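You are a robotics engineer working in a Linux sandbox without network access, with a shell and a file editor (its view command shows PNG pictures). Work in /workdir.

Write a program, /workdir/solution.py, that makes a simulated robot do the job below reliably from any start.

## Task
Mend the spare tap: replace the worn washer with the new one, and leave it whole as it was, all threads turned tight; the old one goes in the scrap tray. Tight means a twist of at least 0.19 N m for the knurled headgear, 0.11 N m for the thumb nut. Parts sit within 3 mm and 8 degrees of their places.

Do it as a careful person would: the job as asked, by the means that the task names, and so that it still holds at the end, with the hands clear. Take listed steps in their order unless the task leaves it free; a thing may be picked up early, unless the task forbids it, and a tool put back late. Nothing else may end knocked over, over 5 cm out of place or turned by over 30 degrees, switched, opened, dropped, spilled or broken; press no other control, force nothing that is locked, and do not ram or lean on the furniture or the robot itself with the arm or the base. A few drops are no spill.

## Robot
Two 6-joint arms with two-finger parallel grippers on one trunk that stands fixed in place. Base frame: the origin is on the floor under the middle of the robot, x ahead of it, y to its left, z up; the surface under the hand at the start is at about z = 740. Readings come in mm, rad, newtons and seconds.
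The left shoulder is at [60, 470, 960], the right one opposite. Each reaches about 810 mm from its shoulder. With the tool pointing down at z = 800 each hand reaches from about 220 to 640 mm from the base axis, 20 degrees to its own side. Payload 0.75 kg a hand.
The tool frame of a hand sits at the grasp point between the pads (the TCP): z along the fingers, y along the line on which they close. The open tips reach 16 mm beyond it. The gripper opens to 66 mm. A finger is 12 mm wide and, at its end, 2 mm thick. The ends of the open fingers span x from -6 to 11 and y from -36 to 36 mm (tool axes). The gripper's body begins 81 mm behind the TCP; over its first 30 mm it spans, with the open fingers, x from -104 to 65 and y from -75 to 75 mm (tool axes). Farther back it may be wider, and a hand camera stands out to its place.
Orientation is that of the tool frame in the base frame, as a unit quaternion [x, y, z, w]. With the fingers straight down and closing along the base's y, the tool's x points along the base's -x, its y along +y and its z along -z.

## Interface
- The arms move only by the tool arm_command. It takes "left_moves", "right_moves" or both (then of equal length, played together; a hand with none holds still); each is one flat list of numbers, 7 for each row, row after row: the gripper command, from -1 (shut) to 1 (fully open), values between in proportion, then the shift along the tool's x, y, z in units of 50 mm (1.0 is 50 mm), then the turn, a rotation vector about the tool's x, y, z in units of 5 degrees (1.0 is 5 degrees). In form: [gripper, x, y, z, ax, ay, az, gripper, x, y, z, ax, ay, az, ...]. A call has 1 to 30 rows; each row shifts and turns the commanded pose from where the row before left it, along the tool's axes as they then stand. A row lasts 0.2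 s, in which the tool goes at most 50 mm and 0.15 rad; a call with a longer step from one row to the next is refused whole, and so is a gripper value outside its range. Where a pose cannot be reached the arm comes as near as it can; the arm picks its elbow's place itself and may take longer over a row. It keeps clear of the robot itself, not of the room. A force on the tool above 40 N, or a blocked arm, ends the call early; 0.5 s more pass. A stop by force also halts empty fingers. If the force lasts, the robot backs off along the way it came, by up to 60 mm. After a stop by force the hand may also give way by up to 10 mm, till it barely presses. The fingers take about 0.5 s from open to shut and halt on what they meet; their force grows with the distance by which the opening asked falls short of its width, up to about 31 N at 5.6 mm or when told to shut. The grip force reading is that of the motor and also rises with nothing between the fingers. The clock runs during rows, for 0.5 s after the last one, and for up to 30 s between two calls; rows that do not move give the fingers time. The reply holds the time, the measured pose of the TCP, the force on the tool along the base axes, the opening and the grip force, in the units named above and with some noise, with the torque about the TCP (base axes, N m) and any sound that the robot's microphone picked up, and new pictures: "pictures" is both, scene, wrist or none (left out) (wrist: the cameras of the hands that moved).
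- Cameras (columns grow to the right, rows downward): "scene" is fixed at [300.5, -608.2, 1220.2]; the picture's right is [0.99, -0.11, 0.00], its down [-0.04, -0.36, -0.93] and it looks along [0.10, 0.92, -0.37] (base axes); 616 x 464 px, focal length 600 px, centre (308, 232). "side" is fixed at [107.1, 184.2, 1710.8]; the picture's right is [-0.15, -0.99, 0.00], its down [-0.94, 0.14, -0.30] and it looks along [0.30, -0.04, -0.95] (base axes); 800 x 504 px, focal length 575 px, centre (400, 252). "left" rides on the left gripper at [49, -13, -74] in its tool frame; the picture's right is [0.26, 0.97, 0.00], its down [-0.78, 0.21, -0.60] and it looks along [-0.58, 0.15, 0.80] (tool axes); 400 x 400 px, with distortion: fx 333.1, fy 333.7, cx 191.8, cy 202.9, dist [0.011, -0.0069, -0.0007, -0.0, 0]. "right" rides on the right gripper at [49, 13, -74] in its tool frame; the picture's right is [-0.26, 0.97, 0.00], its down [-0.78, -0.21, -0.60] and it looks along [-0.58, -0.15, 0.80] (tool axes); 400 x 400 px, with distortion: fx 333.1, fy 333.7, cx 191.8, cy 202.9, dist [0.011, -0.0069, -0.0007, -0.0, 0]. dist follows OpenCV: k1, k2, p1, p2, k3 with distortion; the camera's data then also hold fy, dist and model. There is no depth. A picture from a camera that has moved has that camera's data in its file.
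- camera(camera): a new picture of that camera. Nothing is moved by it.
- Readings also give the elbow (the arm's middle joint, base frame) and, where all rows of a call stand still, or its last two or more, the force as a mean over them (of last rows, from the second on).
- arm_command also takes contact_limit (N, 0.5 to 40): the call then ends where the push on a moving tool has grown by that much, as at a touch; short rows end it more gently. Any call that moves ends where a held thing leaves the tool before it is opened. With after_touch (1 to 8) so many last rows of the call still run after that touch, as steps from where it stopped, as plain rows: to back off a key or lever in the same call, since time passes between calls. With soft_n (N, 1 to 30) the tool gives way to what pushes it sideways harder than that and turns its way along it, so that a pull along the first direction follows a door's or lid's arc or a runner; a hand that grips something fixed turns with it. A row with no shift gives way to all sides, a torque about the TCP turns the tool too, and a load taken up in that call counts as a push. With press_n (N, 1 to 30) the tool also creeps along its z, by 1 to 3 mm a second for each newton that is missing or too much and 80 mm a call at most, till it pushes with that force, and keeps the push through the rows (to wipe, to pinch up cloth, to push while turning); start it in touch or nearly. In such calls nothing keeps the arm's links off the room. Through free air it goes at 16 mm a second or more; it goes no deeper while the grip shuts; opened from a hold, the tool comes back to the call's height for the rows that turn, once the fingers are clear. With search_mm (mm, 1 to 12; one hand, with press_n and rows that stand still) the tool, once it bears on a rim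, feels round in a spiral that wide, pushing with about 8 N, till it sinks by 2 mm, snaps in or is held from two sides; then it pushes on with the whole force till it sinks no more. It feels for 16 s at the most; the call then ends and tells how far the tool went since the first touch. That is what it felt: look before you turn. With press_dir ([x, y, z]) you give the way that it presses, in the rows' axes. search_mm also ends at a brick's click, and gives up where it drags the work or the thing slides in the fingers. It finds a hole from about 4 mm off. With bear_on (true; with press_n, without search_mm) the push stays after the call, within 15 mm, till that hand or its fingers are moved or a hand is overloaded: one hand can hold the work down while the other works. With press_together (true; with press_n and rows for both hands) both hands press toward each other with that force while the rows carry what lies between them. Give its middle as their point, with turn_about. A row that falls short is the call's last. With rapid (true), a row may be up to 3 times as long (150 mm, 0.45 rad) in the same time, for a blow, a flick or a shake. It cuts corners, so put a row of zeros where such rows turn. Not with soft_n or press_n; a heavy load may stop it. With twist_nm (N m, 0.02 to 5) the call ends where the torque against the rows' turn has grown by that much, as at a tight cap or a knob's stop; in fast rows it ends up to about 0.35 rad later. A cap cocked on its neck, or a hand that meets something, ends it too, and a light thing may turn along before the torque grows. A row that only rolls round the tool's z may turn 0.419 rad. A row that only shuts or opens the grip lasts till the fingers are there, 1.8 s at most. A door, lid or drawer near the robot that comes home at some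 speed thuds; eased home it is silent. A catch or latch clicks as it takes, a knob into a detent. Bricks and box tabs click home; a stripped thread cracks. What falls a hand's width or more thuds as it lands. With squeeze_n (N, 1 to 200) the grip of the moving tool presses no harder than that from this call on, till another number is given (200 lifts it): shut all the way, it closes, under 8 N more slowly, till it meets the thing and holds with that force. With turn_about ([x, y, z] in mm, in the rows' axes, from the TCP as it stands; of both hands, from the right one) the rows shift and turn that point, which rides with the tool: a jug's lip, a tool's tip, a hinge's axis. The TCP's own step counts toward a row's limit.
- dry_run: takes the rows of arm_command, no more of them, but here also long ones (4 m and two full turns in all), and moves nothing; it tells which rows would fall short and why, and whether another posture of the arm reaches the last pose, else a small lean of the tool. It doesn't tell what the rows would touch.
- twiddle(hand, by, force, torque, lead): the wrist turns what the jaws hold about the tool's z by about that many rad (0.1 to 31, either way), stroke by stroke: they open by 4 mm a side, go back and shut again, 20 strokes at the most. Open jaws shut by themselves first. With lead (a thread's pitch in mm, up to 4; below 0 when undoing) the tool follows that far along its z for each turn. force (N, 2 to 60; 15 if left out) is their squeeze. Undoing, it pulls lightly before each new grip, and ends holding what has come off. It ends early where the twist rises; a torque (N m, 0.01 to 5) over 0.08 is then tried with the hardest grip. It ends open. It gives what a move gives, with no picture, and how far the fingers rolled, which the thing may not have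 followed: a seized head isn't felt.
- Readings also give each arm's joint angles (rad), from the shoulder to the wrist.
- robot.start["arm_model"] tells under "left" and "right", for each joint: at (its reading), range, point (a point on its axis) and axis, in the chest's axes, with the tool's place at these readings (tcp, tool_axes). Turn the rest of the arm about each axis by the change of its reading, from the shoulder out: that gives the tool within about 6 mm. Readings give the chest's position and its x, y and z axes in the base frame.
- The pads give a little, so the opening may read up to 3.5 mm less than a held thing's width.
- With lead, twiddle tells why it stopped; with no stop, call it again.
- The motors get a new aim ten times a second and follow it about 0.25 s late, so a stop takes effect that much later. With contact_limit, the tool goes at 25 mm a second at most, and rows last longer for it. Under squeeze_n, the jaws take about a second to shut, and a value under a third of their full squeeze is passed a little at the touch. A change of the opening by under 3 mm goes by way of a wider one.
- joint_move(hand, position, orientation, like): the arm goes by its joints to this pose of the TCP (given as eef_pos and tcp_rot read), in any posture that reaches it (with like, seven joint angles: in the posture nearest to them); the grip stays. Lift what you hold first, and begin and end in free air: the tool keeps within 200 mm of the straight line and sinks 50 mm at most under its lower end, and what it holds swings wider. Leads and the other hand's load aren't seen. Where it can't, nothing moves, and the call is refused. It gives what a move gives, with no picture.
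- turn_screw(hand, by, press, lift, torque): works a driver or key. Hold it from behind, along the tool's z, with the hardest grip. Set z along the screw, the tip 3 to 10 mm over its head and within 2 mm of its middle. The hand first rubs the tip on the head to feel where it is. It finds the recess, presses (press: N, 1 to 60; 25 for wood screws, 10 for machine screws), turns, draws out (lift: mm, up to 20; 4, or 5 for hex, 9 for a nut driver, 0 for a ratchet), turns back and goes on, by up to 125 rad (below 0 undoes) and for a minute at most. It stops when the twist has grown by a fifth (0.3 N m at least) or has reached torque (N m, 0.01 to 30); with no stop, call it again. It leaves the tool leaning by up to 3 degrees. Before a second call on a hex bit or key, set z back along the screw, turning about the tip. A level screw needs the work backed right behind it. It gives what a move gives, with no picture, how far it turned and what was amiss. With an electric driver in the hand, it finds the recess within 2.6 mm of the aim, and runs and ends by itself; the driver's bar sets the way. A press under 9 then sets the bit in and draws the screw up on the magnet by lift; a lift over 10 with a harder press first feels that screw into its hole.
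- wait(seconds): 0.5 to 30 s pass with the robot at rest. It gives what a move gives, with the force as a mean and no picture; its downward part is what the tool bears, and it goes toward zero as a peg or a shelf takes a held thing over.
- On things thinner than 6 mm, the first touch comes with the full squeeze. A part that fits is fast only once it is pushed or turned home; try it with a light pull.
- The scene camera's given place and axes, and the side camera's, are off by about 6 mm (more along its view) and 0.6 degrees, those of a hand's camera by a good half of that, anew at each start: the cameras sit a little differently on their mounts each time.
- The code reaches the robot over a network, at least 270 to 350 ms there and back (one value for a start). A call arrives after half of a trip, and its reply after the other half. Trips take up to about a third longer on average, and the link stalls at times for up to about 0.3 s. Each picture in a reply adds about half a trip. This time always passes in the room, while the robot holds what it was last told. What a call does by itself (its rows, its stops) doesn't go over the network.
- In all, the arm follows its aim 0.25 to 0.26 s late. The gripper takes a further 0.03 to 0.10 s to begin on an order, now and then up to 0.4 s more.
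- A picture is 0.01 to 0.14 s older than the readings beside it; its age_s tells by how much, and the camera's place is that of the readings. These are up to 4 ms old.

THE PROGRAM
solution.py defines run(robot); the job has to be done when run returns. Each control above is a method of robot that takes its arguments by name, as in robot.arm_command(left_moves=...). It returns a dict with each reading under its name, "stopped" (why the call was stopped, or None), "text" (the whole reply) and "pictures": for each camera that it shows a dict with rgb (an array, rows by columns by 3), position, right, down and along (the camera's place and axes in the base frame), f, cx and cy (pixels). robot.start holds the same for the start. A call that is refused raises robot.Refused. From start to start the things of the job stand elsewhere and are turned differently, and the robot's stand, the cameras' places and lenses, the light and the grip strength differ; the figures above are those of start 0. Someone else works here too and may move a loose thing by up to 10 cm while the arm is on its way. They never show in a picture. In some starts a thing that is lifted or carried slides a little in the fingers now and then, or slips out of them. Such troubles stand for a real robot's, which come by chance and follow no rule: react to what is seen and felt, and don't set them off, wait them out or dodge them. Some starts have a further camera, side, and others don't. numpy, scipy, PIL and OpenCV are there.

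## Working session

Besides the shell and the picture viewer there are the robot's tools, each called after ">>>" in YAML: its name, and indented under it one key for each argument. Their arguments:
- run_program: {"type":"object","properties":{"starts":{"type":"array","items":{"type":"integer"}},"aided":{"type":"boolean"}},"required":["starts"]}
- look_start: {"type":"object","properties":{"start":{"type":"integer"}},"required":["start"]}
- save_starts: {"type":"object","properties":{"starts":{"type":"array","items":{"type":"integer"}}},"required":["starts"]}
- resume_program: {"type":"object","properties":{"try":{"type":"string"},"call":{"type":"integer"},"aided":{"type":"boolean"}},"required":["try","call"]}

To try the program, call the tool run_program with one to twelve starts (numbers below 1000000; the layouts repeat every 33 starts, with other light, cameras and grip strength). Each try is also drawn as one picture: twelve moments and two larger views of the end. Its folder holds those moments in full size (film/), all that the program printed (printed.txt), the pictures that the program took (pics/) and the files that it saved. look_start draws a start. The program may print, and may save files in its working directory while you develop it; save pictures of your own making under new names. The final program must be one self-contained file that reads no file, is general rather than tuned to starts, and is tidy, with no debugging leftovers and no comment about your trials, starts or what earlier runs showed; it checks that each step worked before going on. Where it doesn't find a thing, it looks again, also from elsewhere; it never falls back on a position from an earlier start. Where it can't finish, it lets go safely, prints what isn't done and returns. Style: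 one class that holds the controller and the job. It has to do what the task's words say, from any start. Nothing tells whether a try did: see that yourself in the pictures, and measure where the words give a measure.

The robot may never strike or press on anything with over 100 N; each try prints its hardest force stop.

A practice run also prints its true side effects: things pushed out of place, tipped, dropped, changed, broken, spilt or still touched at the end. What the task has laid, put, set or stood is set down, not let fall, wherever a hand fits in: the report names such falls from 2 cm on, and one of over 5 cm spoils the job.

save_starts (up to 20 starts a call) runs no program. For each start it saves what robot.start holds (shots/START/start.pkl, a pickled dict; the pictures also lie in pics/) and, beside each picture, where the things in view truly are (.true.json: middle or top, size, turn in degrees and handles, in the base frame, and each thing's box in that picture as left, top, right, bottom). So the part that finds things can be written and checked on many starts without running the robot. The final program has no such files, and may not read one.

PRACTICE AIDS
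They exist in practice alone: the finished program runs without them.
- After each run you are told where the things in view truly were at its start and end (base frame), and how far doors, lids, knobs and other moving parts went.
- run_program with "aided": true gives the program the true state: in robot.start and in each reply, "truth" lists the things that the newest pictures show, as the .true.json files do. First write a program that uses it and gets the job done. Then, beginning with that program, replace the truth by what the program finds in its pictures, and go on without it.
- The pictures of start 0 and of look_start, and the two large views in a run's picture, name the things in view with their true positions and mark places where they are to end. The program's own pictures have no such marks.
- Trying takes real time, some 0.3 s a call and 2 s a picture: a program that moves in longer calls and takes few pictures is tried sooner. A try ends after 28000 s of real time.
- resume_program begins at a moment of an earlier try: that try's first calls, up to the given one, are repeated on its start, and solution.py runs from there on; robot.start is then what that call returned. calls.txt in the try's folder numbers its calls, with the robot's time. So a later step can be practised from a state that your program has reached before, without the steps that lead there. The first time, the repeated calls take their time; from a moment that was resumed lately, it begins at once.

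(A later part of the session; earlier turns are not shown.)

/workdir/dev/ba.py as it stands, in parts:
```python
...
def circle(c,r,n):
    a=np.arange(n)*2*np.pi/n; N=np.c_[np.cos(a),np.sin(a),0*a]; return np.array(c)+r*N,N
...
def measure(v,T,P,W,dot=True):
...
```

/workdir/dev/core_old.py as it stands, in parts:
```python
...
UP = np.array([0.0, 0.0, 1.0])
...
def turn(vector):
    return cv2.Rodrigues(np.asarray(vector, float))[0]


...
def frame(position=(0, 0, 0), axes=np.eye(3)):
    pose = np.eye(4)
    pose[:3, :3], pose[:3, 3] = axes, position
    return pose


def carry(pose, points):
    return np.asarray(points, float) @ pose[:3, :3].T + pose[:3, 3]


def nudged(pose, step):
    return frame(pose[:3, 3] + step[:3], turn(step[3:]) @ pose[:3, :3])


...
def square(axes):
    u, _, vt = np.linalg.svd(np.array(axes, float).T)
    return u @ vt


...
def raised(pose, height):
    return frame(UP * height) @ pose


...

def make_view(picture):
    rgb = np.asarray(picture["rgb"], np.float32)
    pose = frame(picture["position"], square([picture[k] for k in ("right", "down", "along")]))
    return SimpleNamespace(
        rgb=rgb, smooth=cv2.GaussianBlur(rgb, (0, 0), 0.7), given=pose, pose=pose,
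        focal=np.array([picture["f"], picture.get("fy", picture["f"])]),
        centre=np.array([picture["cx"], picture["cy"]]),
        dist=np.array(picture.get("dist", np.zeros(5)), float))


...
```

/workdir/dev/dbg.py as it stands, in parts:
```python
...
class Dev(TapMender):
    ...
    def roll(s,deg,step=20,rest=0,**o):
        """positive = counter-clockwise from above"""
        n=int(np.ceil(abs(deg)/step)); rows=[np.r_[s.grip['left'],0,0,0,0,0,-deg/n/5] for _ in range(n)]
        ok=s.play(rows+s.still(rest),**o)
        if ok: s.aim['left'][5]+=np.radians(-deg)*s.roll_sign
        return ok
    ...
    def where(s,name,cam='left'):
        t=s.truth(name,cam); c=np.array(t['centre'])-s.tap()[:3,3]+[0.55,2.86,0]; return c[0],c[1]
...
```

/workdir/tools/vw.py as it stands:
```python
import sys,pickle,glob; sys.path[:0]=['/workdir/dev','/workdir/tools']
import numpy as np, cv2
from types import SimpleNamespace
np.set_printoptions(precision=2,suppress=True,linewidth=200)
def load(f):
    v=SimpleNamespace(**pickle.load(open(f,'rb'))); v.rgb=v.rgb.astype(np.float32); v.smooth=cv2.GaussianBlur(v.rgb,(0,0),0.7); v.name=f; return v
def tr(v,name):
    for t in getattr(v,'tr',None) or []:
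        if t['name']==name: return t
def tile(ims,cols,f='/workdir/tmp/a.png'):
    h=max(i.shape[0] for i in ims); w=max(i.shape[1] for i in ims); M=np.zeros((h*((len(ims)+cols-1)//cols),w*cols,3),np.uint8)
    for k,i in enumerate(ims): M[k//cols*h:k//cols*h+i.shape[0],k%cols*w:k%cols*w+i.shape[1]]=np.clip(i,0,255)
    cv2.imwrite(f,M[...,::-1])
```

View /workdir/tmp/a.png

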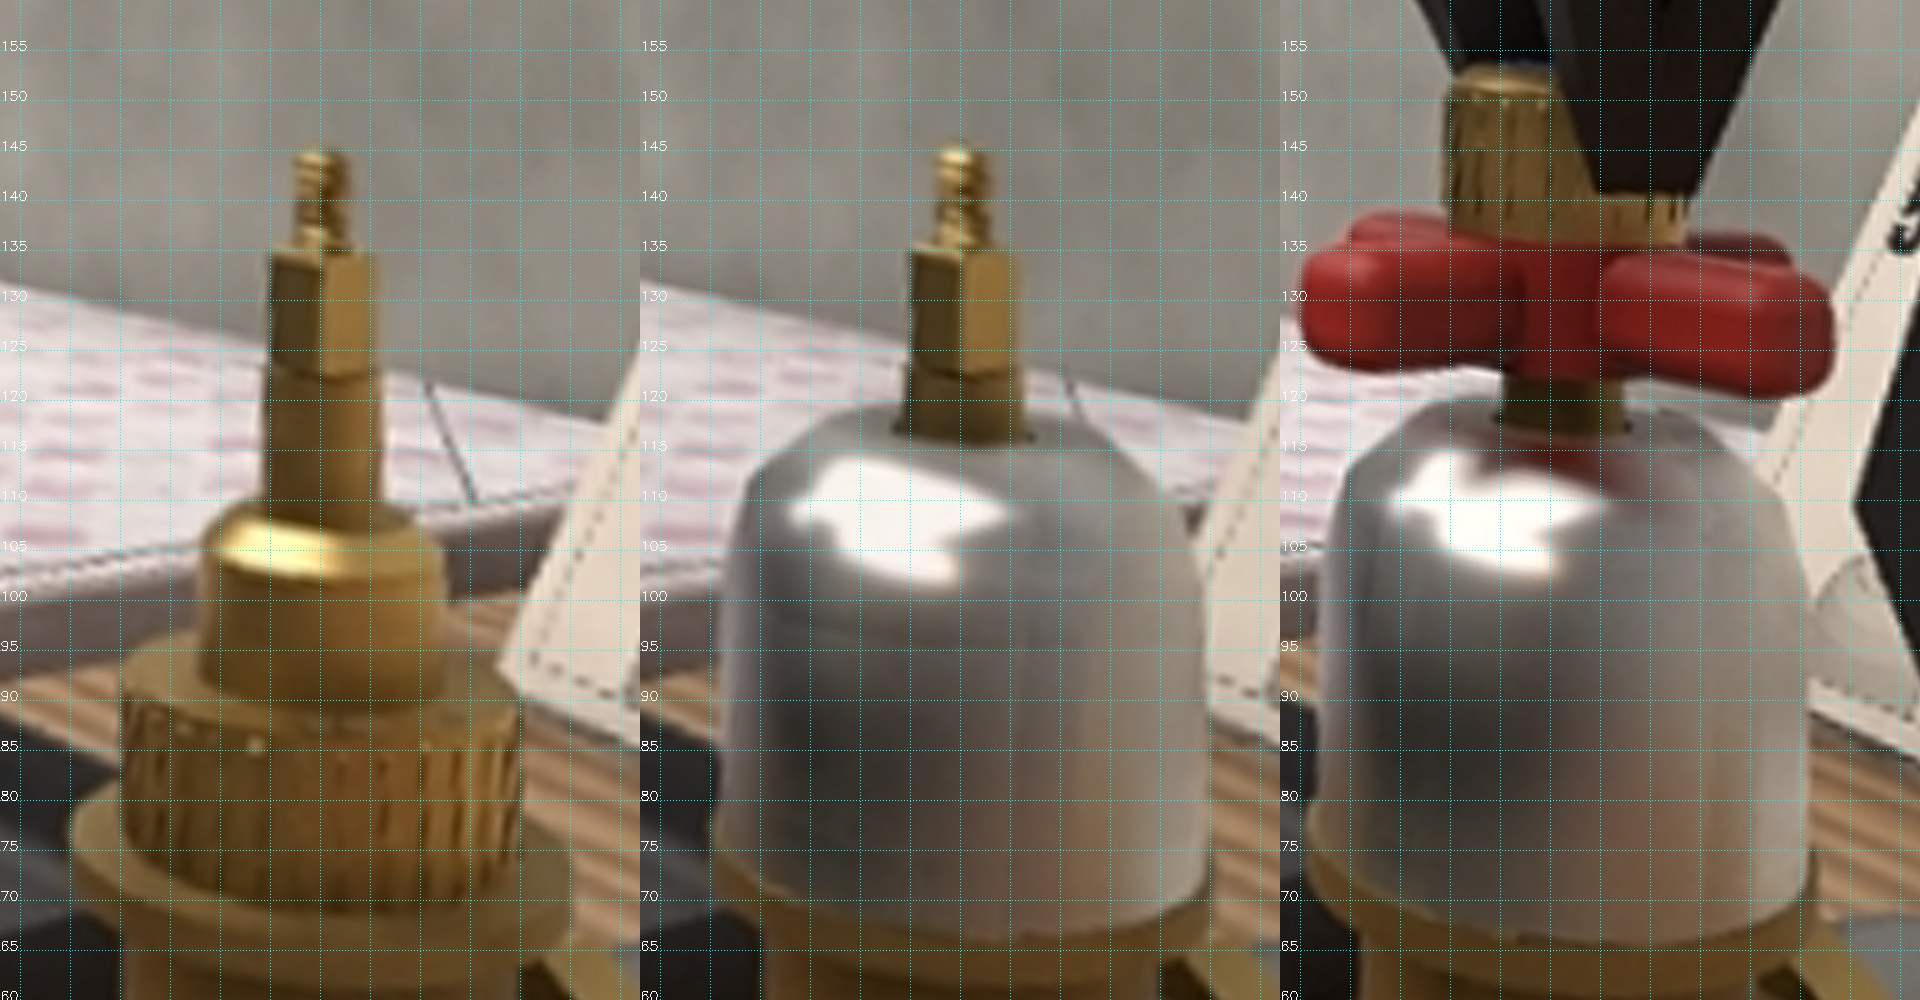

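```bash
cd /workdir && python3 - <<'E'
s=open('dev/core_old.py').read()
head=s[:s.index('def make_view')]
open('dev/geo.py','w').write(head)
E
cat > dev/see.py <<'E'
from geo import *


def lathe(*profile):
    """Points of a convex turned body, given as (radius, height) pairs."""
    angles = np.arange(48) * np.pi / 24
    return np.vstack([np.c_[r * np.cos(angles), r * np.sin(angles), np.full(48, z)] for r, z in profile])


def block(xs, ys, zs, rounding=None):
    corners = np.array(np.meshgrid(xs, ys, zs), float).reshape(3, -1).T
    return corners if rounding is None else (corners[:, None] + rounding[::3]).reshape(-1, 3)


def ball(radius):
    return lathe(*[(radius * np.cos(a), radius * np.sin(a)) for a in np.linspace(-1.4, 1.4, 7)])


def cross(base):
    arm = block((10, 26.3), (-1.9, 1.9), (base + 4.1, base + 7.9), ball(3.7))
    arms = [("red", arm @ turn(UP * k * np.pi / 2)) for k in range(4)]
    return [("red", lathe((11.5, base), (11.5, base + 12.4)))] + arms


def washer(colour, foot):
    return [(colour, lathe((12.4, 4), (12.4, 7))), (foot, lathe((12.3, 0), (12.3, 4))),
            (colour, lathe((5.4, 7), (5.4, 38), (4.4, 39)))]


# A shape is a list of convex pieces, each with its colour (None: any), standing on z = 0.
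SHAPES = {
    "nut": [("brass", lathe((11.4, 0), (11.4, 13), (7, 16))), ("blue", lathe((6, 16.4)))],
    "handle": cross(0) + [(None, block((-4.9, 4.9), (-4.9, 4.9), (12.5,)))],
    "bell": [("pale", lathe((17, 36.3), (13, 39), (7, 40))), ("dull", lathe((7, 40.1))),
             (None, lathe((24, 0), (24, 24), (21, 33), (17, 36.3)))],
    "headgear": [("brass", lathe((19, 8), (19, 22))), ("brass", lathe((13, 0), (13, 8))),
                 ("brass", lathe((12, 22), (12, 35), (9, 38))), ("brass", lathe((6, 38), (6, 54))),
                 ("brass", block((-4, 4), (-4, 4), (54, 66))), ("brass", lathe((2.9, 66), (2.9, 75), (2, 76)))],
    "worn washer": washer("green", None),
    "new washer": washer("brass", None),
    "tray": [("dark", block((-32, 32), (-49.5, 49.5), (0, 26), lathe((10, 0))))],
    "tap": [("blue", block((-30, 95), (-45, 45), (0, 5))), ("blue", block((18, 42), (-67, 67), (0, 3))),
            (None, lathe((25, 5), (25, 118))), (None, lathe((27, 5), (20, 70)) + [62, 0, 0]),
            (None, block((0, 62), (-17, 17), (25, 70))), ("brass", block((-55, -25), (-4, 4), (50, 58))),
            (None, block((-75, -20), (-11, 11), (25, 60))), (None, lathe((12, 137), (12, 153)))] + cross(124),
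}


def ramp(values, low, high):
    return np.clip((values - low) / (high - low), 0, 1)


def colour_maps(smooth):
    """How much each pixel looks like each material, with the bench's wood as the white balance."""
    r, g, b = smooth.transpose(2, 0, 1)
    wooden = (r > 1.27 * b) & (r < 2.2 * b) & (r < 1.45 * g) & (g > 60)
    levels = np.log(smooth + 6)
    r, light, b = (levels - np.median(levels[wooden] if wooden.sum() > 500 else levels.reshape(-1, 3), axis=0)).transpose(2, 0, 1)
    warm, yellow = r - light, light - b
    red, blue = ramp(warm, 0.3, 0.6), ramp(-yellow, 0.26, 0.42)
    grey = ramp(-yellow - warm, 0.12, 0.24) * (1 - blue)
    glare = ramp(g, 215, 240) * ramp(light, 0.3, 0.45) * ramp(yellow, -0.16, -0.1)
    pale = grey * ramp(light, -0.6, -0.3)
    return {"red": red, "blue": blue, "green": ramp(-warm, 0.24, 0.4) * ramp(yellow, -0.25, -0.15),
            "brass": np.maximum(ramp(yellow, 0.06, 0.26) * (1 - red) * ramp(warm, -0.3, -0.2), glare),
            "pale": pale, "dull": 1 - pale, "dark": grey * ramp(-light, -0.1, 0.1),
            "wood": ramp(-abs(yellow) - abs(warm), -0.2, -0.14) * ramp(light, -0.8, -0.6)}


def make_view(picture):
    rgb = np.asarray(picture["rgb"], np.float32)
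    smooth = cv2.GaussianBlur(rgb, (0, 0), 0.7)
    return SimpleNamespace(
        smooth=smooth, maps=colour_maps(smooth),
        given=frame(picture["position"], square([picture[k] for k in ("right", "down", "along")])),
        focal=np.array([picture["f"], picture.get("fy", picture["f"])]),
        centre=np.array([picture["cx"], picture["cy"]]), dist=np.array(picture.get("dist", np.zeros(5)), float))


def finger_depths(view, camera, width):
    """For each pixel, the depth at which a finger blocks the sight; camera is in the tool's frame."""
    pixels = np.indices(view.smooth.shape[:2])[::-1].transpose(1, 2, 0)
    rays = np.dstack([(pixels - view.centre) / view.focal, np.ones(pixels.shape[:2])]) @ camera[:3, :3].T
    depths = np.full(pixels.shape[:2], np.inf)
    for side in (-1, 1):
        faces = np.array([[0, -side, 0], [0, side, 0.42], [-1, 0, 0.34], [1, 0, 0.24], [0, 0, 1]])
        limits = np.array([0.4 - width / 2, 9.2 + width / 2, 7.5, 12.8, 16])
        slopes = rays @ faces.T
        crossings = (limits - faces @ camera[:3, 3]) / np.where(slopes == 0, 1e-9, slopes)
        near, far = np.where(slopes < 0, crossings, 0).max(-1), np.where(slopes < 0, np.inf, crossings).min(-1)
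        depths = np.minimum(depths, np.where(near < far, near, np.inf))
    return depths


def project(view, points, camera=None):
    camera = view.pose if camera is None else camera
    local = (np.asarray(points, float) - camera[:3, 3]) @ camera[:3, :3]
    depth = np.maximum(local[..., 2], 1.0)
    x, y = np.clip(local[..., 0] / depth, -2, 2), np.clip(local[..., 1] / depth, -2, 2)
    k1, k2, p1, p2, k3 = view.dist
    r = x * x + y * y
    gain = 1 + r * (k1 + r * (k2 + r * k3))
    bent = [x * gain + 2 * p1 * x * y + p2 * (r + 2 * x * x), y * gain + p1 * (r + 2 * y * y) + 2 * p2 * x * y]
    return np.stack(bent, -1) * view.focal + view.centre


def on_level(view, pixel, height):
    flat = cv2.undistortPoints(((np.asarray(pixel, float) - view.centre) / view.focal).reshape(1, 1, 2), np.eye(3), view.dist)
    ray = view.pose[:3, :3] @ np.r_[flat.ravel(), 1]
    return view.pose[:3, 3] + ray * (height - view.pose[2, 3]) / min(ray[2], -0.05)


def depth_of(points, camera):
    return (points - camera[:3, 3]) @ camera[:3, 2]


def sample(image, pixels, order=1):
    return ndimage.map_coordinates(image, [pixels[..., 1], pixels[..., 0]], order=order, mode="nearest")


def inside(view, pixels):
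    return ((pixels > 3) & (pixels < np.array(view.smooth.shape[1::-1]) - 4)).all(-1)


def find_edges(view, camera, points, tangents, reach, signal, inner, outer):
    """Looks across an outline (inside on the tangent's left) for a drop in signal from an inner to an outer area."""
    pixels = project(view, points, camera)
    along = project(view, points + 0.1 * tangents, camera) - pixels
    normals = along[:, ::-1] * [-1, 1] / (np.linalg.norm(along, axis=1, keepdims=True) + 1e-9)
    steps = np.arange(-reach - 3, reach + 3.01, 0.5)
    track = pixels[:, None] + normals[:, None] * steps[:, None]
    values = sample(signal, track)
    drop = np.roll(values, 2, 1) - np.roll(values, -2, 1)
    valid = (np.roll(sample(inner, track), 5, 1) > 0.5) & (np.roll(sample(outer, track), -5, 1) > 0.5)
    valid &= inside(view, track) & (drop >= np.roll(drop, 1, 1)) & (drop >= np.roll(drop, -1, 1))
    valid[:, :6] = valid[:, -6:] = False
    best = np.where(valid, drop * (1 - 0.4 * abs(steps) / reach), 0).argmax(1).clip(1, len(steps) - 2)
    rows = np.arange(len(best))
    before, peak, after = (drop[rows, best + i] for i in (-1, 0, 1))
    shift = steps[best] + 0.25 * np.clip((before - after) / (before - 2 * peak + after - 1e-9), -2, 2)
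    found = valid[rows, best] & (peak > 0.04)
    return np.c_[points, pixels + normals * shift[:, None], normals][found]


def misfit(view, camera, edges):
    return ((project(view, edges[:, :3], camera) - edges[:, 3:5]) * edges[:, 5:]).sum(1)


def line(start, end, count, trim=0.08):
    start, end = np.array(start, float), np.array(end, float)
    points = start + (end - start) * np.linspace(trim, 1 - trim, count)[:, None]
    return points, np.tile((end - start) / np.linalg.norm(end - start), (count, 1))


def ring(centre, radius):
    spokes = lathe((1, 0))[::3]
    return np.array(centre) + radius * spokes, np.cross(UP, spokes)


def outline(pieces):
    return [np.vstack(column) for column in zip(*pieces)]


def plate_edges(view, camera, reach, with_dot):
    """Edges of the blue base plate, its lugs, its screws and the nut's blue dot; camera is in the tap's frame."""
    sides = []
    for x0, x1, y0, y1, top, skip in ((-30, 95, -44.9, 44.9, 5, None), (18, 42, 45, 67, 3.1, 0), (18, 42, -67, -45, 3.1, 2)):
        corners = np.array([[x0, y0], [x1, y0], [x1, y1], [x0, y1], [x0, y0]], float)
        for i in set(range(4)) - {skip}:
            a, b = corners[i:i + 2]
            height = 1.9 if (camera[:2, 3] - a) @ [b[1] - a[1], a[0] - b[0]] > 0 else top
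            sides.append(line([*a, height], [*b, height], int(np.linalg.norm(b - a) / 3.3)))
    red, blueness = view.smooth[..., 0] / 255, (view.smooth[..., 2] - view.smooth[..., 0]) / 255
    blue, wood = view.maps["blue"], view.maps["wood"]
    screws = outline([ring((30, y, 6.4), 4.45) for y in (-57, 57)])
    edges = [find_edges(view, camera, *outline(sides), reach, blueness, blue, wood),
             find_edges(view, camera, *screws, reach, red, red + 0.15, blue)]
    if with_dot:
        edges.append(find_edges(view, camera, *ring((0, 0, 153), 6), reach, blueness, blue, 1 - blue))
    return np.vstack(edges)


def finger_edges(view, camera, reach):
    pieces = []
    for side in (-1, 1):
        path = np.array([[12.5, 10.4, -4.7], [8.45, 2, 15.3], [8.45, 0, 15.3], [-1.5, 0, 15.3], [-8.3, 1.8, -4.7]])
        path[:, 1] = side * (path[:, 1] + view.width / 2)
        pieces += [line(*path[i:i + 2][::side], 10, 0.15) for i in (0, 2, 3)]
    light = view.smooth.max(-1) / 255
    return find_edges(view, camera, *outline(pieces), reach, -light, 0.775 - light, light + 0.165)


def draw(view, camera, shape):
    """Which piece of a shape shows at each pixel (-1: none), and the corners of each piece's outline."""
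    labels, hulls = np.full(view.smooth.shape[:2], -1, np.int16), {}
    offsets = [points.mean(0) - camera[:3, 3] for _, points in shape]
    for index in np.argsort([-abs(offset[2]) - 0.01 * np.linalg.norm(offset) for offset in offsets]):
        points = shape[index][1]
        pixels = project(view, points, camera)
        hull = cv2.convexHull(pixels.astype(np.float32), clockwise=True, returnPoints=False).ravel()
        cv2.fillConvexPoly(labels, np.rint(pixels[hull] * 16).astype(np.int32), int(index), shift=4)
        hulls[index] = points[hull]
    return labels, hulls


def shape_edges(view, camera, reach, shape):
    """The edges found where a shape's pieces border on another colour."""
    labels, hulls = draw(view, camera, shape)
    names = np.array([name or "any" for name, _ in shape] + ["around"])
    spacing = 2.5 * depth_of(np.zeros(3), camera) / view.focal[0]
    edges = [np.zeros((0, 7))]
    for index, hull in hulls.items():
        name = names[index]
        if name == "any":
            continue
        loop = np.vstack([hull, hull[:1]])
        way = np.r_[0, np.linalg.norm(np.diff(loop, axis=0), axis=1).cumsum()]
        marks = np.arange(0, way[-1], spacing)
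        points, ahead = (np.transpose([np.interp(marks + on, way, column, period=way[-1]) for column in loop.T]) for on in (0, 0.2))
        pixels = project(view, points, camera)
        along = project(view, ahead, camera) - pixels
        across = 2 * along[:, ::-1] * [-1, 1] / (np.linalg.norm(along, axis=1, keepdims=True) + 1e-9)
        beyond = names[sample(labels, pixels + across, 0)]
        shown = (sample(labels, pixels - across, 0) == index) & (beyond != name) & (beyond != "any")
        shown &= (beyond == "around") | (index > 0)
        shown &= sample(view.blocked, pixels, 0) > depth_of(points, camera)
        colour = view.maps[name]
        edges.append(find_edges(view, camera, points[shown], (ahead - points)[shown] * 5, reach, colour, colour, 1 - colour))
    return np.vstack(edges)


def stencil(view, camera, shape):
    """The areas (colour, mask) that a shape would show, and the band around it."""
    labels = draw(view, camera, shape)[0]
    names = np.array([name or "any" for name, _ in shape] + ["around"])
    areas = [(name, (names == name)[labels]) for name in sorted(set(names) - {"any", "around"})]
    away = cv2.distanceTransform((labels < 0).astype(np.uint8), cv2.DIST_L2, 3)
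    return areas, (away > 1) & (away < 2.5 + 3 * view.focal[0] / max(depth_of(np.zeros(3), camera), 50))


def likeness(view, camera, shape):
    """From 0 to 1: how well the picture agrees with a shape; camera is in the shape's frame."""
    areas, band = stencil(view, camera, shape)
    middle = shape[0][1].mean(0)
    clear = view.blocked > depth_of(middle, camera) + 10
    if not inside(view, project(view, middle, camera)) or not (band & clear).any():
        return 0.0
    shares = [view.maps[name][area & clear].sum() / max((area & clear).sum(), 0.5 * area.sum(), 1) for name, area in areas]
    return float(np.prod(shares) ** (1 / len(shares)) * (1 - view.maps[shape[0][0]][band & clear].mean()))


def fit_pose(view, guess, doubt, measure, reaches, camera_of=lambda pose: pose, noise=0.33):
    """Moves a pose, by about doubt at most, until a known outline lies on the edges in a picture."""
    x = np.zeros(6)
    for reach in reaches:
        edges = measure(view, camera_of(nudged(guess, x * doubt)), reach)
        if len(edges) < 12:
            return None

        def residuals(x):
            return np.r_[misfit(view, camera_of(nudged(guess, x * doubt)), edges) * 2 / reach / noise, x]
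        x = least_squares(residuals, x, loss="soft_l1", max_nfev=20).x
    pose = nudged(guess, x * doubt)
    errors = misfit(view, camera_of(pose), edges)
    good = abs(errors) < 2.5 * noise
    return SimpleNamespace(pose=pose, edges=edges[good], errors=errors[good], count=good.sum(), share=good.mean())


def fit_shape(view, shape, guess, doubt, camera, reaches):
    """The fitted pose of a shape, given in the same frame as the camera, with its likeness."""
    def camera_of(pose):
        return np.linalg.inv(pose) @ camera
    fit = fit_pose(view, guess, doubt, partial(shape_edges, shape=shape), reaches, camera_of, 0.8)
    pose = fit.pose if fit else guess
    return SimpleNamespace(pose=pose, score=likeness(view, camera_of(pose), shape) if fit else 0.0, fit=fit)


def slide(view, shape, pose):
    """Shifts a shape along the bench to where its colours match best nearby."""
    areas, band = stencil(view, np.linalg.inv(pose) @ view.pose, shape)
    left, top, width, height = cv2.boundingRect(band.astype(np.uint8))
    if not width:
        return 0.0, pose
    margin = min(width, height) // 3 + 4
    layers = [(name, area / max(area.sum(), 1) / len(areas)) for name, area in areas] + [(shape[0][0], band / -band.sum())]
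    response = 0
    for name, weights in layers:
        colour = np.pad(np.where(np.isinf(view.blocked), view.maps[name], 0.3), margin, constant_values=0.3)
        response = response + cv2.matchTemplate(
            colour[top:top + height + 2 * margin, left:left + width + 2 * margin].astype(np.float32),
            weights[top:top + height, left:left + width].astype(np.float32), cv2.TM_CCORR)
    _, score, _, corner = cv2.minMaxLoc(response)
    middle = carry(pose, shape[0][1].mean(0))
    return score, frame(on_level(view, project(view, middle) + corner - margin, middle[2]) - middle) @ pose


def locate(view, shape, rests):
    """The likely poses, best first, of a shape that rests in one of the given ways."""
    name, points = shape[0]
    middle = carry(rests[0], points.mean(0))
    size = 0.25 * np.ptp(points, axis=0).max() * view.focal[0] / (view.pose[2, 3] - middle[2])
    heat = cv2.GaussianBlur(view.maps[name] * np.isinf(view.blocked).astype(np.float32), (0, 0), size)
    peaks = np.argwhere((heat == ndimage.maximum_filter(heat, int(3 * size) + 1)) & (heat > 0.2))
    found = []
    for pixel in sorted(peaks, key=lambda peak: -heat[tuple(peak)])[:10]:
        spot = on_level(view, pixel[::-1], middle[2])
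        starts = [frame((spot - carry(rest, points.mean(0))) * [1, 1, 0]) @ rest for rest in rests]
        score, pose = max((slide(view, shape, start) for start in starts), key=lambda result: result[0])
        if score > 0.25:
            doubt = np.r_[5, 5, 1e-3, 1e-5, 1e-5, 0.15 if len(rests) > 1 else 1e-5]
            found.append(fit_shape(view, shape, slide(view, shape, pose)[1], doubt, view.pose, (6, 3, 2)))
    return sorted(found, key=lambda sighting: -sighting.score)
E
sed -i 's/^from types import/from functools import partial\nfrom types import/' dev/geo.py
cat >> tools/vw.py <<'E'
def prep(f):
    import see
    v=load(glob.glob(f)[0] if '*' in f else f); v.maps=see.colour_maps(v.smooth)
    v.cam=np.linalg.inv(v.tool)@v.pose; v.blocked=see.finger_depths(v,v.cam,v.width); return v
def overlay(v,shape,pose,fit=None,k=1,im=None):
    import see
    im=cv2.resize(v.rgb,None,fx=k,fy=k,interpolation=cv2.INTER_CUBIC).clip(0,255).astype(np.uint8) if im is None else im
    if shape is not None:
      cam=np.linalg.inv(pose)@v.pose
      for h in see.draw(v,cam,shape)[1].values():
        cv2.polylines(im,[np.rint(((see.project(v,h,cam)+.5)*k-.5)*16).astype(np.int32)],True,(0,255,255),1,cv2.LINE_AA,4)
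    if fit is not None:
        for p in fit.edges[:,3:5]: cv2.circle(im,tuple(np.rint((p+.5)*k-.5).astype(int)),1,(255,0,255),-1)
    return im
E
cat > tmp/a.py <<'E'
import sys; sys.path.insert(0,'/workdir/tools')
from vw import *
from see import *
ims=[]
for f,n,z in (('011*/v*cal*left','nut',136.5),('015*/v034*left','handle',124),('016*/v045*left','bell',78),('017*/v055*left','headgear',70),('018*/v069*left','worn washer',58),('019*/v070*left','worn washer',58)):
    v=prep('runs/'+f+'.pkl'); P=raised(v.tap,z)
    im=overlay(v,SHAPES[n],P,k=1.6); m=cv2.resize(np.isfinite(v.blocked).astype(np.uint8),im.shape[:2]); im[cv2.Canny(m*255,1,1)>0]=(255,255,0)
    ims.append(im)
tile(ims,3)
E
python3 tmp/a.py
```

```text
(no output)
```

View /workdir/tmp/a.png

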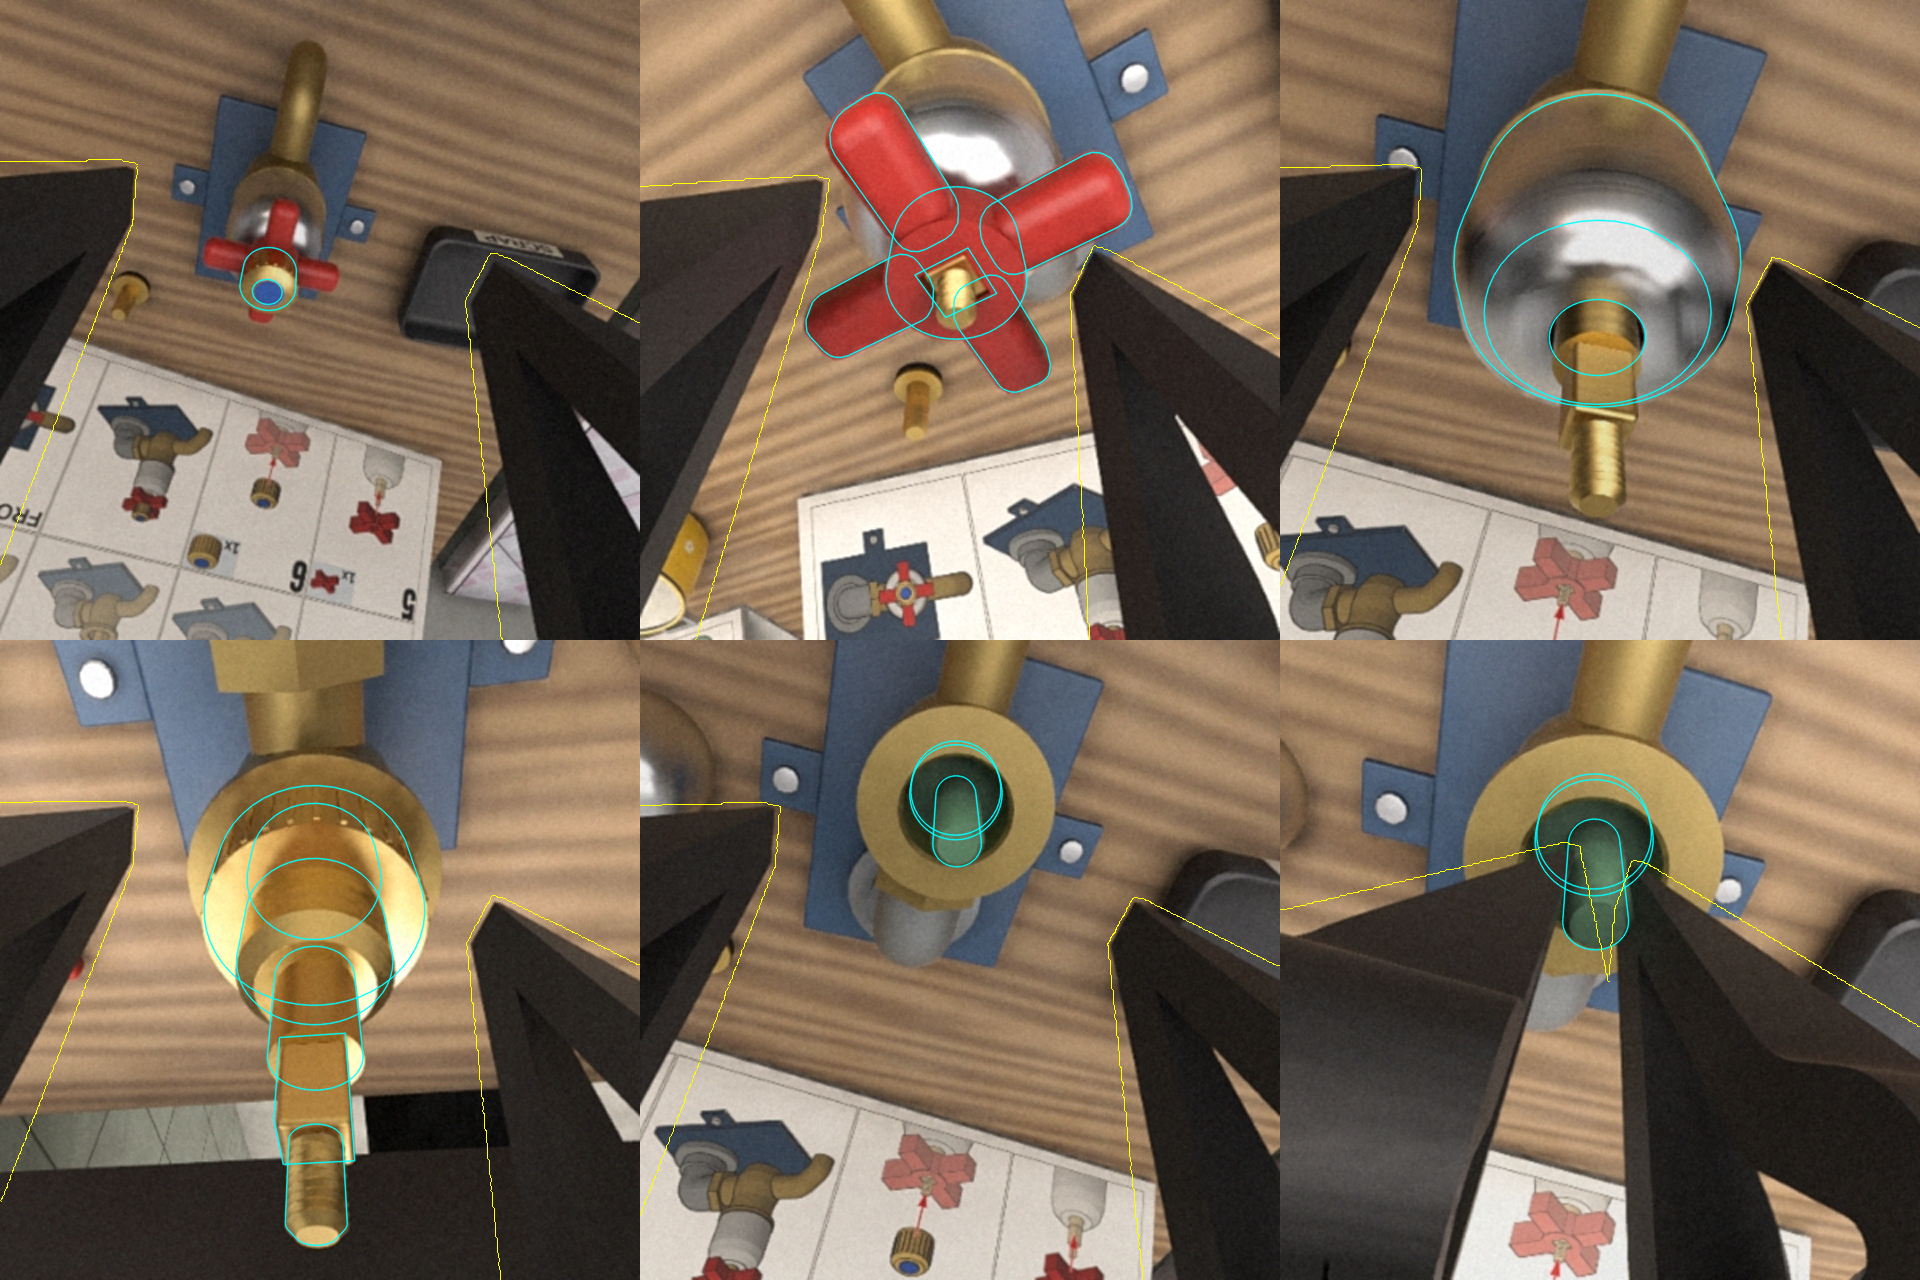

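```bash
cd /workdir && sed -i 's/faces = np.array(\[\[0, -side, 0\]/faces = np.array([[0, -side, -0.09]/; s/limits = np.array(\[0.4 - width \/ 2/limits = np.array([-1.2 - width \/ 2/' dev/see.py && cat > tmp/a.py <<'E'
import sys,time; sys.path.insert(0,'/workdir/tools')
from vw import *
from see import *
N={'nut':'thumb nut','handle':'cross handle','bell':'bell cover','headgear':'knurled headgear','new washer':'new washer','tray':'scrap tray','tap':'thumb nut','worn washer':'worn washer'}
def rests(n):
    k={'handle':np.arange(0,90,15),'tray':np.arange(0,180,15),'tap':np.arange(0,360,12)}.get(n,[0])
    return [frame(UP*BENCH,turn(UP*np.radians(a))) for a in k]
ims=[]
for s in (0,5,12,18,19,22,27,29):
  for i in (2,3,4,5):
    v=prep(f'runs/027_start{s}/v00{i}_survey_left.pkl'); im=None; out=[]
    for n in ('tap','tray','new washer'):
        t=time.time(); r=locate(v,SHAPES[n],rests(n)); T=tr(v,N[n])
        out.append(f"{n[:4]} "+' '.join(f"{x.score:.2f}{(x.pose[:2,3]-T['centre'][:2]).round() if T else ''}" for x in r[:3] if x.score>0.2)+f' {time.time()-t:.1f}s')
        for x in r:
            if x.score>0.4: im=overlay(v,SHAPES[n],x.pose,im=im)
    print(s,i,' | '.join(out)); ims.append(v.rgb if im is None else im)
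tile(ims[:20],5)
E
python3 tmp/a.py
```

```text
0 2 tap 0.67[ 8. 13.] 0.3s | tray 0.98[10. 14.] 0.36[-158.  163.] 0.2s | new  0.68[161. -46.] 0.43[ 149. -120.] 0.1s
0 3 tap 0.67[16. 10.] 0.3s | tray 0.64[19. 56.] 0.47[-244.   -0.] 0.3s | new  0.71[ 73. -40.] 0.65[15. 13.] 0.50[115. -48.] 0.1s
0 4 tap  0.0s | tray 0.37[-261.   -7.] 0.1s | new  0.78[ 81. -42.] 0.75[17.  6.] 0.0s
0 5 tap  0.0s | tray 0.39 0.2s | new  0.87[22.  2.] 0.0s
5 2 tap  0.0s | tray 0.97[ 1. -7.] 0.33[-49. 144.] 0.1s | new  0.92[-17. -17.] 0.0s
5 3 tap 0.69[-10.  -9.] 0.3s | tray 0.97[  6. -15.] 0.56[-259. -101.] 0.30[ -32. -159.] 0.3s | new  0.90[-13. -23.] 0.62[-144.   -1.] 0.40[-177.  -42.] 0.1s
5 4 tap 0.76[ -5. -16.] 0.3s | tray 0.92[  9. -22.] 0.2s | new  0.69[-234.    6.] 0.0s
5 5 tap  0.3s | tray 0.45[-246.  -78.] 0.1s | new  0.66[-231.   -2.] 0.0s
12 2 tap 0.65[15. 15.] 0.3s | tray 0.86[ 7. 16.] 0.54[-247.   -9.] 0.36[-159.  155.] 0.3s | new  0.82[14. 15.] 0.63[115. -31.] 0.40[ 104. -102.] 0.1s
12 3 tap 0.65[15. 13.] 0.3s | tray 0.70[ 9. 57.] 0.52[-103.  162.] 0.50[-250.   -3.] 0.4s | new  0.75[13. 12.] 0.71[ 21. -29.] 0.34[130. -70.] 0.1s
12 4 tap  0.0s | tray 0.38[-232. -459.] 0.23[-270.  -64.] 0.2s | new   0.0s
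12 5 tap  0.0s | tray  0.4s | new   0.0s
18 2 tap  0.3s | tray 0.97[ 6. 13.] 0.36[-58. 156.] 0.2s | new  0.39[301. 208.] 0.0s
18 3 tap 0.73[15. 13.] 0.4s | tray 0.96[ 1. 19.] 0.58[ -3. 169.] 0.56[ 15. 171.] 0.3s | new  0.91[34. 27.] 0.66[-75. 193.] 0.50[ 23. 199.] 0.1s
18 4 tap 0.63[15. 21.] 0.4s | tray 0.92[ 2. 28.] 0.52[-209. -478.] 0.2s | new  0.91[30. 27.] 0.69[-76. 202.] 0.1s
18 5 tap  0.3s | tray  0.1s | new  0.67[-73. 212.] 0.48[-28. 216.] 0.0s
19 2 tap  0.0s | tray 0.98[-1.  1.] 0.32[-36. 151.] 0.2s | new   0.0s
19 3 tap 0.74[-2. -1.] 0.4s | tray 0.98[2. 0.] 0.55[-261. -102.] 0.28[  -8. -154.] 0.3s | new  0.62[ -30. -130.] 0.54[  72. -133.] 0.30[  40. -179.] 0.1s
19 4 tap 0.78[ 2. -1.] 0.4s | tray 0.63[ 25. -16.] 0.2s | new  0.69[ -21. -126.] 0.53[3. 3.] 0.52[  22. -131.] 0.1s
19 5 tap 0.73[ 5. -3.] 0.3s | tray 0.45[-245.  -72.] 0.28[-252. -338.] 0.2s | new  0.81[6. 0.] 0.67[ -14. -126.] 0.1s
22 2 tap  0.4s | tray 0.94[ 11. -12.] 0.34[-102.  128.] 0.4s | new  0.63[110. 222.] 0.0s
22 3 tap 0.61[  8. -18.] 0.4s | tray 0.92[  5. -20.] 0.61[-39. 123.] 0.4s | new  0.69[ 13. 222.] 0.1s
22 4 tap  0.0s | tray 0.42[-247. -472.] 0.2s | new  0.90[  8. -16.] 0.67[  7. 223.] 0.0s
22 5 tap  0.3s | tray  0.2s | new  0.89[ -0. -16.] 0.64[ -0. 225.] 0.1s
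27 2 tap  0.0s | tray 0.36 0.1s | new  0.39[ 293. -168.] 0.39[-15.  -6.] 0.0s
27 3 tap 0.64[-14.  -0.] 0.4s | tray 0.26[ 66. 181.] 0.4s | new  0.60[-13.   0.] 0.58[ -10. -139.] 0.56[ -86. -141.] 0.1s
27 4 tap 0.71[-12.   6.] 0.4s | tray 0.92[-14.   7.] 0.2s | new  0.80[-12.   4.] 0.68[-105. -127.] 0.1s
27 5 tap 0.78[-10.   8.] 0.3s | tray 0.93[-10.  11.] 0.40[-172.  246.] 0.32[-172.  212.] 0.3s | new  0.65[ -99. -121.] 0.49[ -54. -119.] 0.1s
29 2 tap  0.2s | tray 0.99[-4.  5.] 0.33[-53. 154.] 0.2s | new  0.32[224. 136.] 0.0s
29 3 tap 0.75[-3.  6.] 0.4s | tray 0.97[-3.  7.] 0.73[-260.  -96.] 0.41[ 25. 156.] 0.3s | new  0.89[-5. 10.] 0.63[-147.  171.] 0.53[-47. 169.] 0.1s
29 4 tap 0.72[0. 8.] 0.4s | tray 0.63[20. -7.] 0.22[-275. -126.] 0.2s | new  0.90[-3. 10.] 0.63[-138.  176.] 0.50[-99. 173.] 0.1s
29 5 tap 0.74[5. 8.] 0.3s | tray 0.28[-264.  -88.] 0.1s | new  0.55[-132.  178.] 0.49[-86. 180.] 0.0s
```

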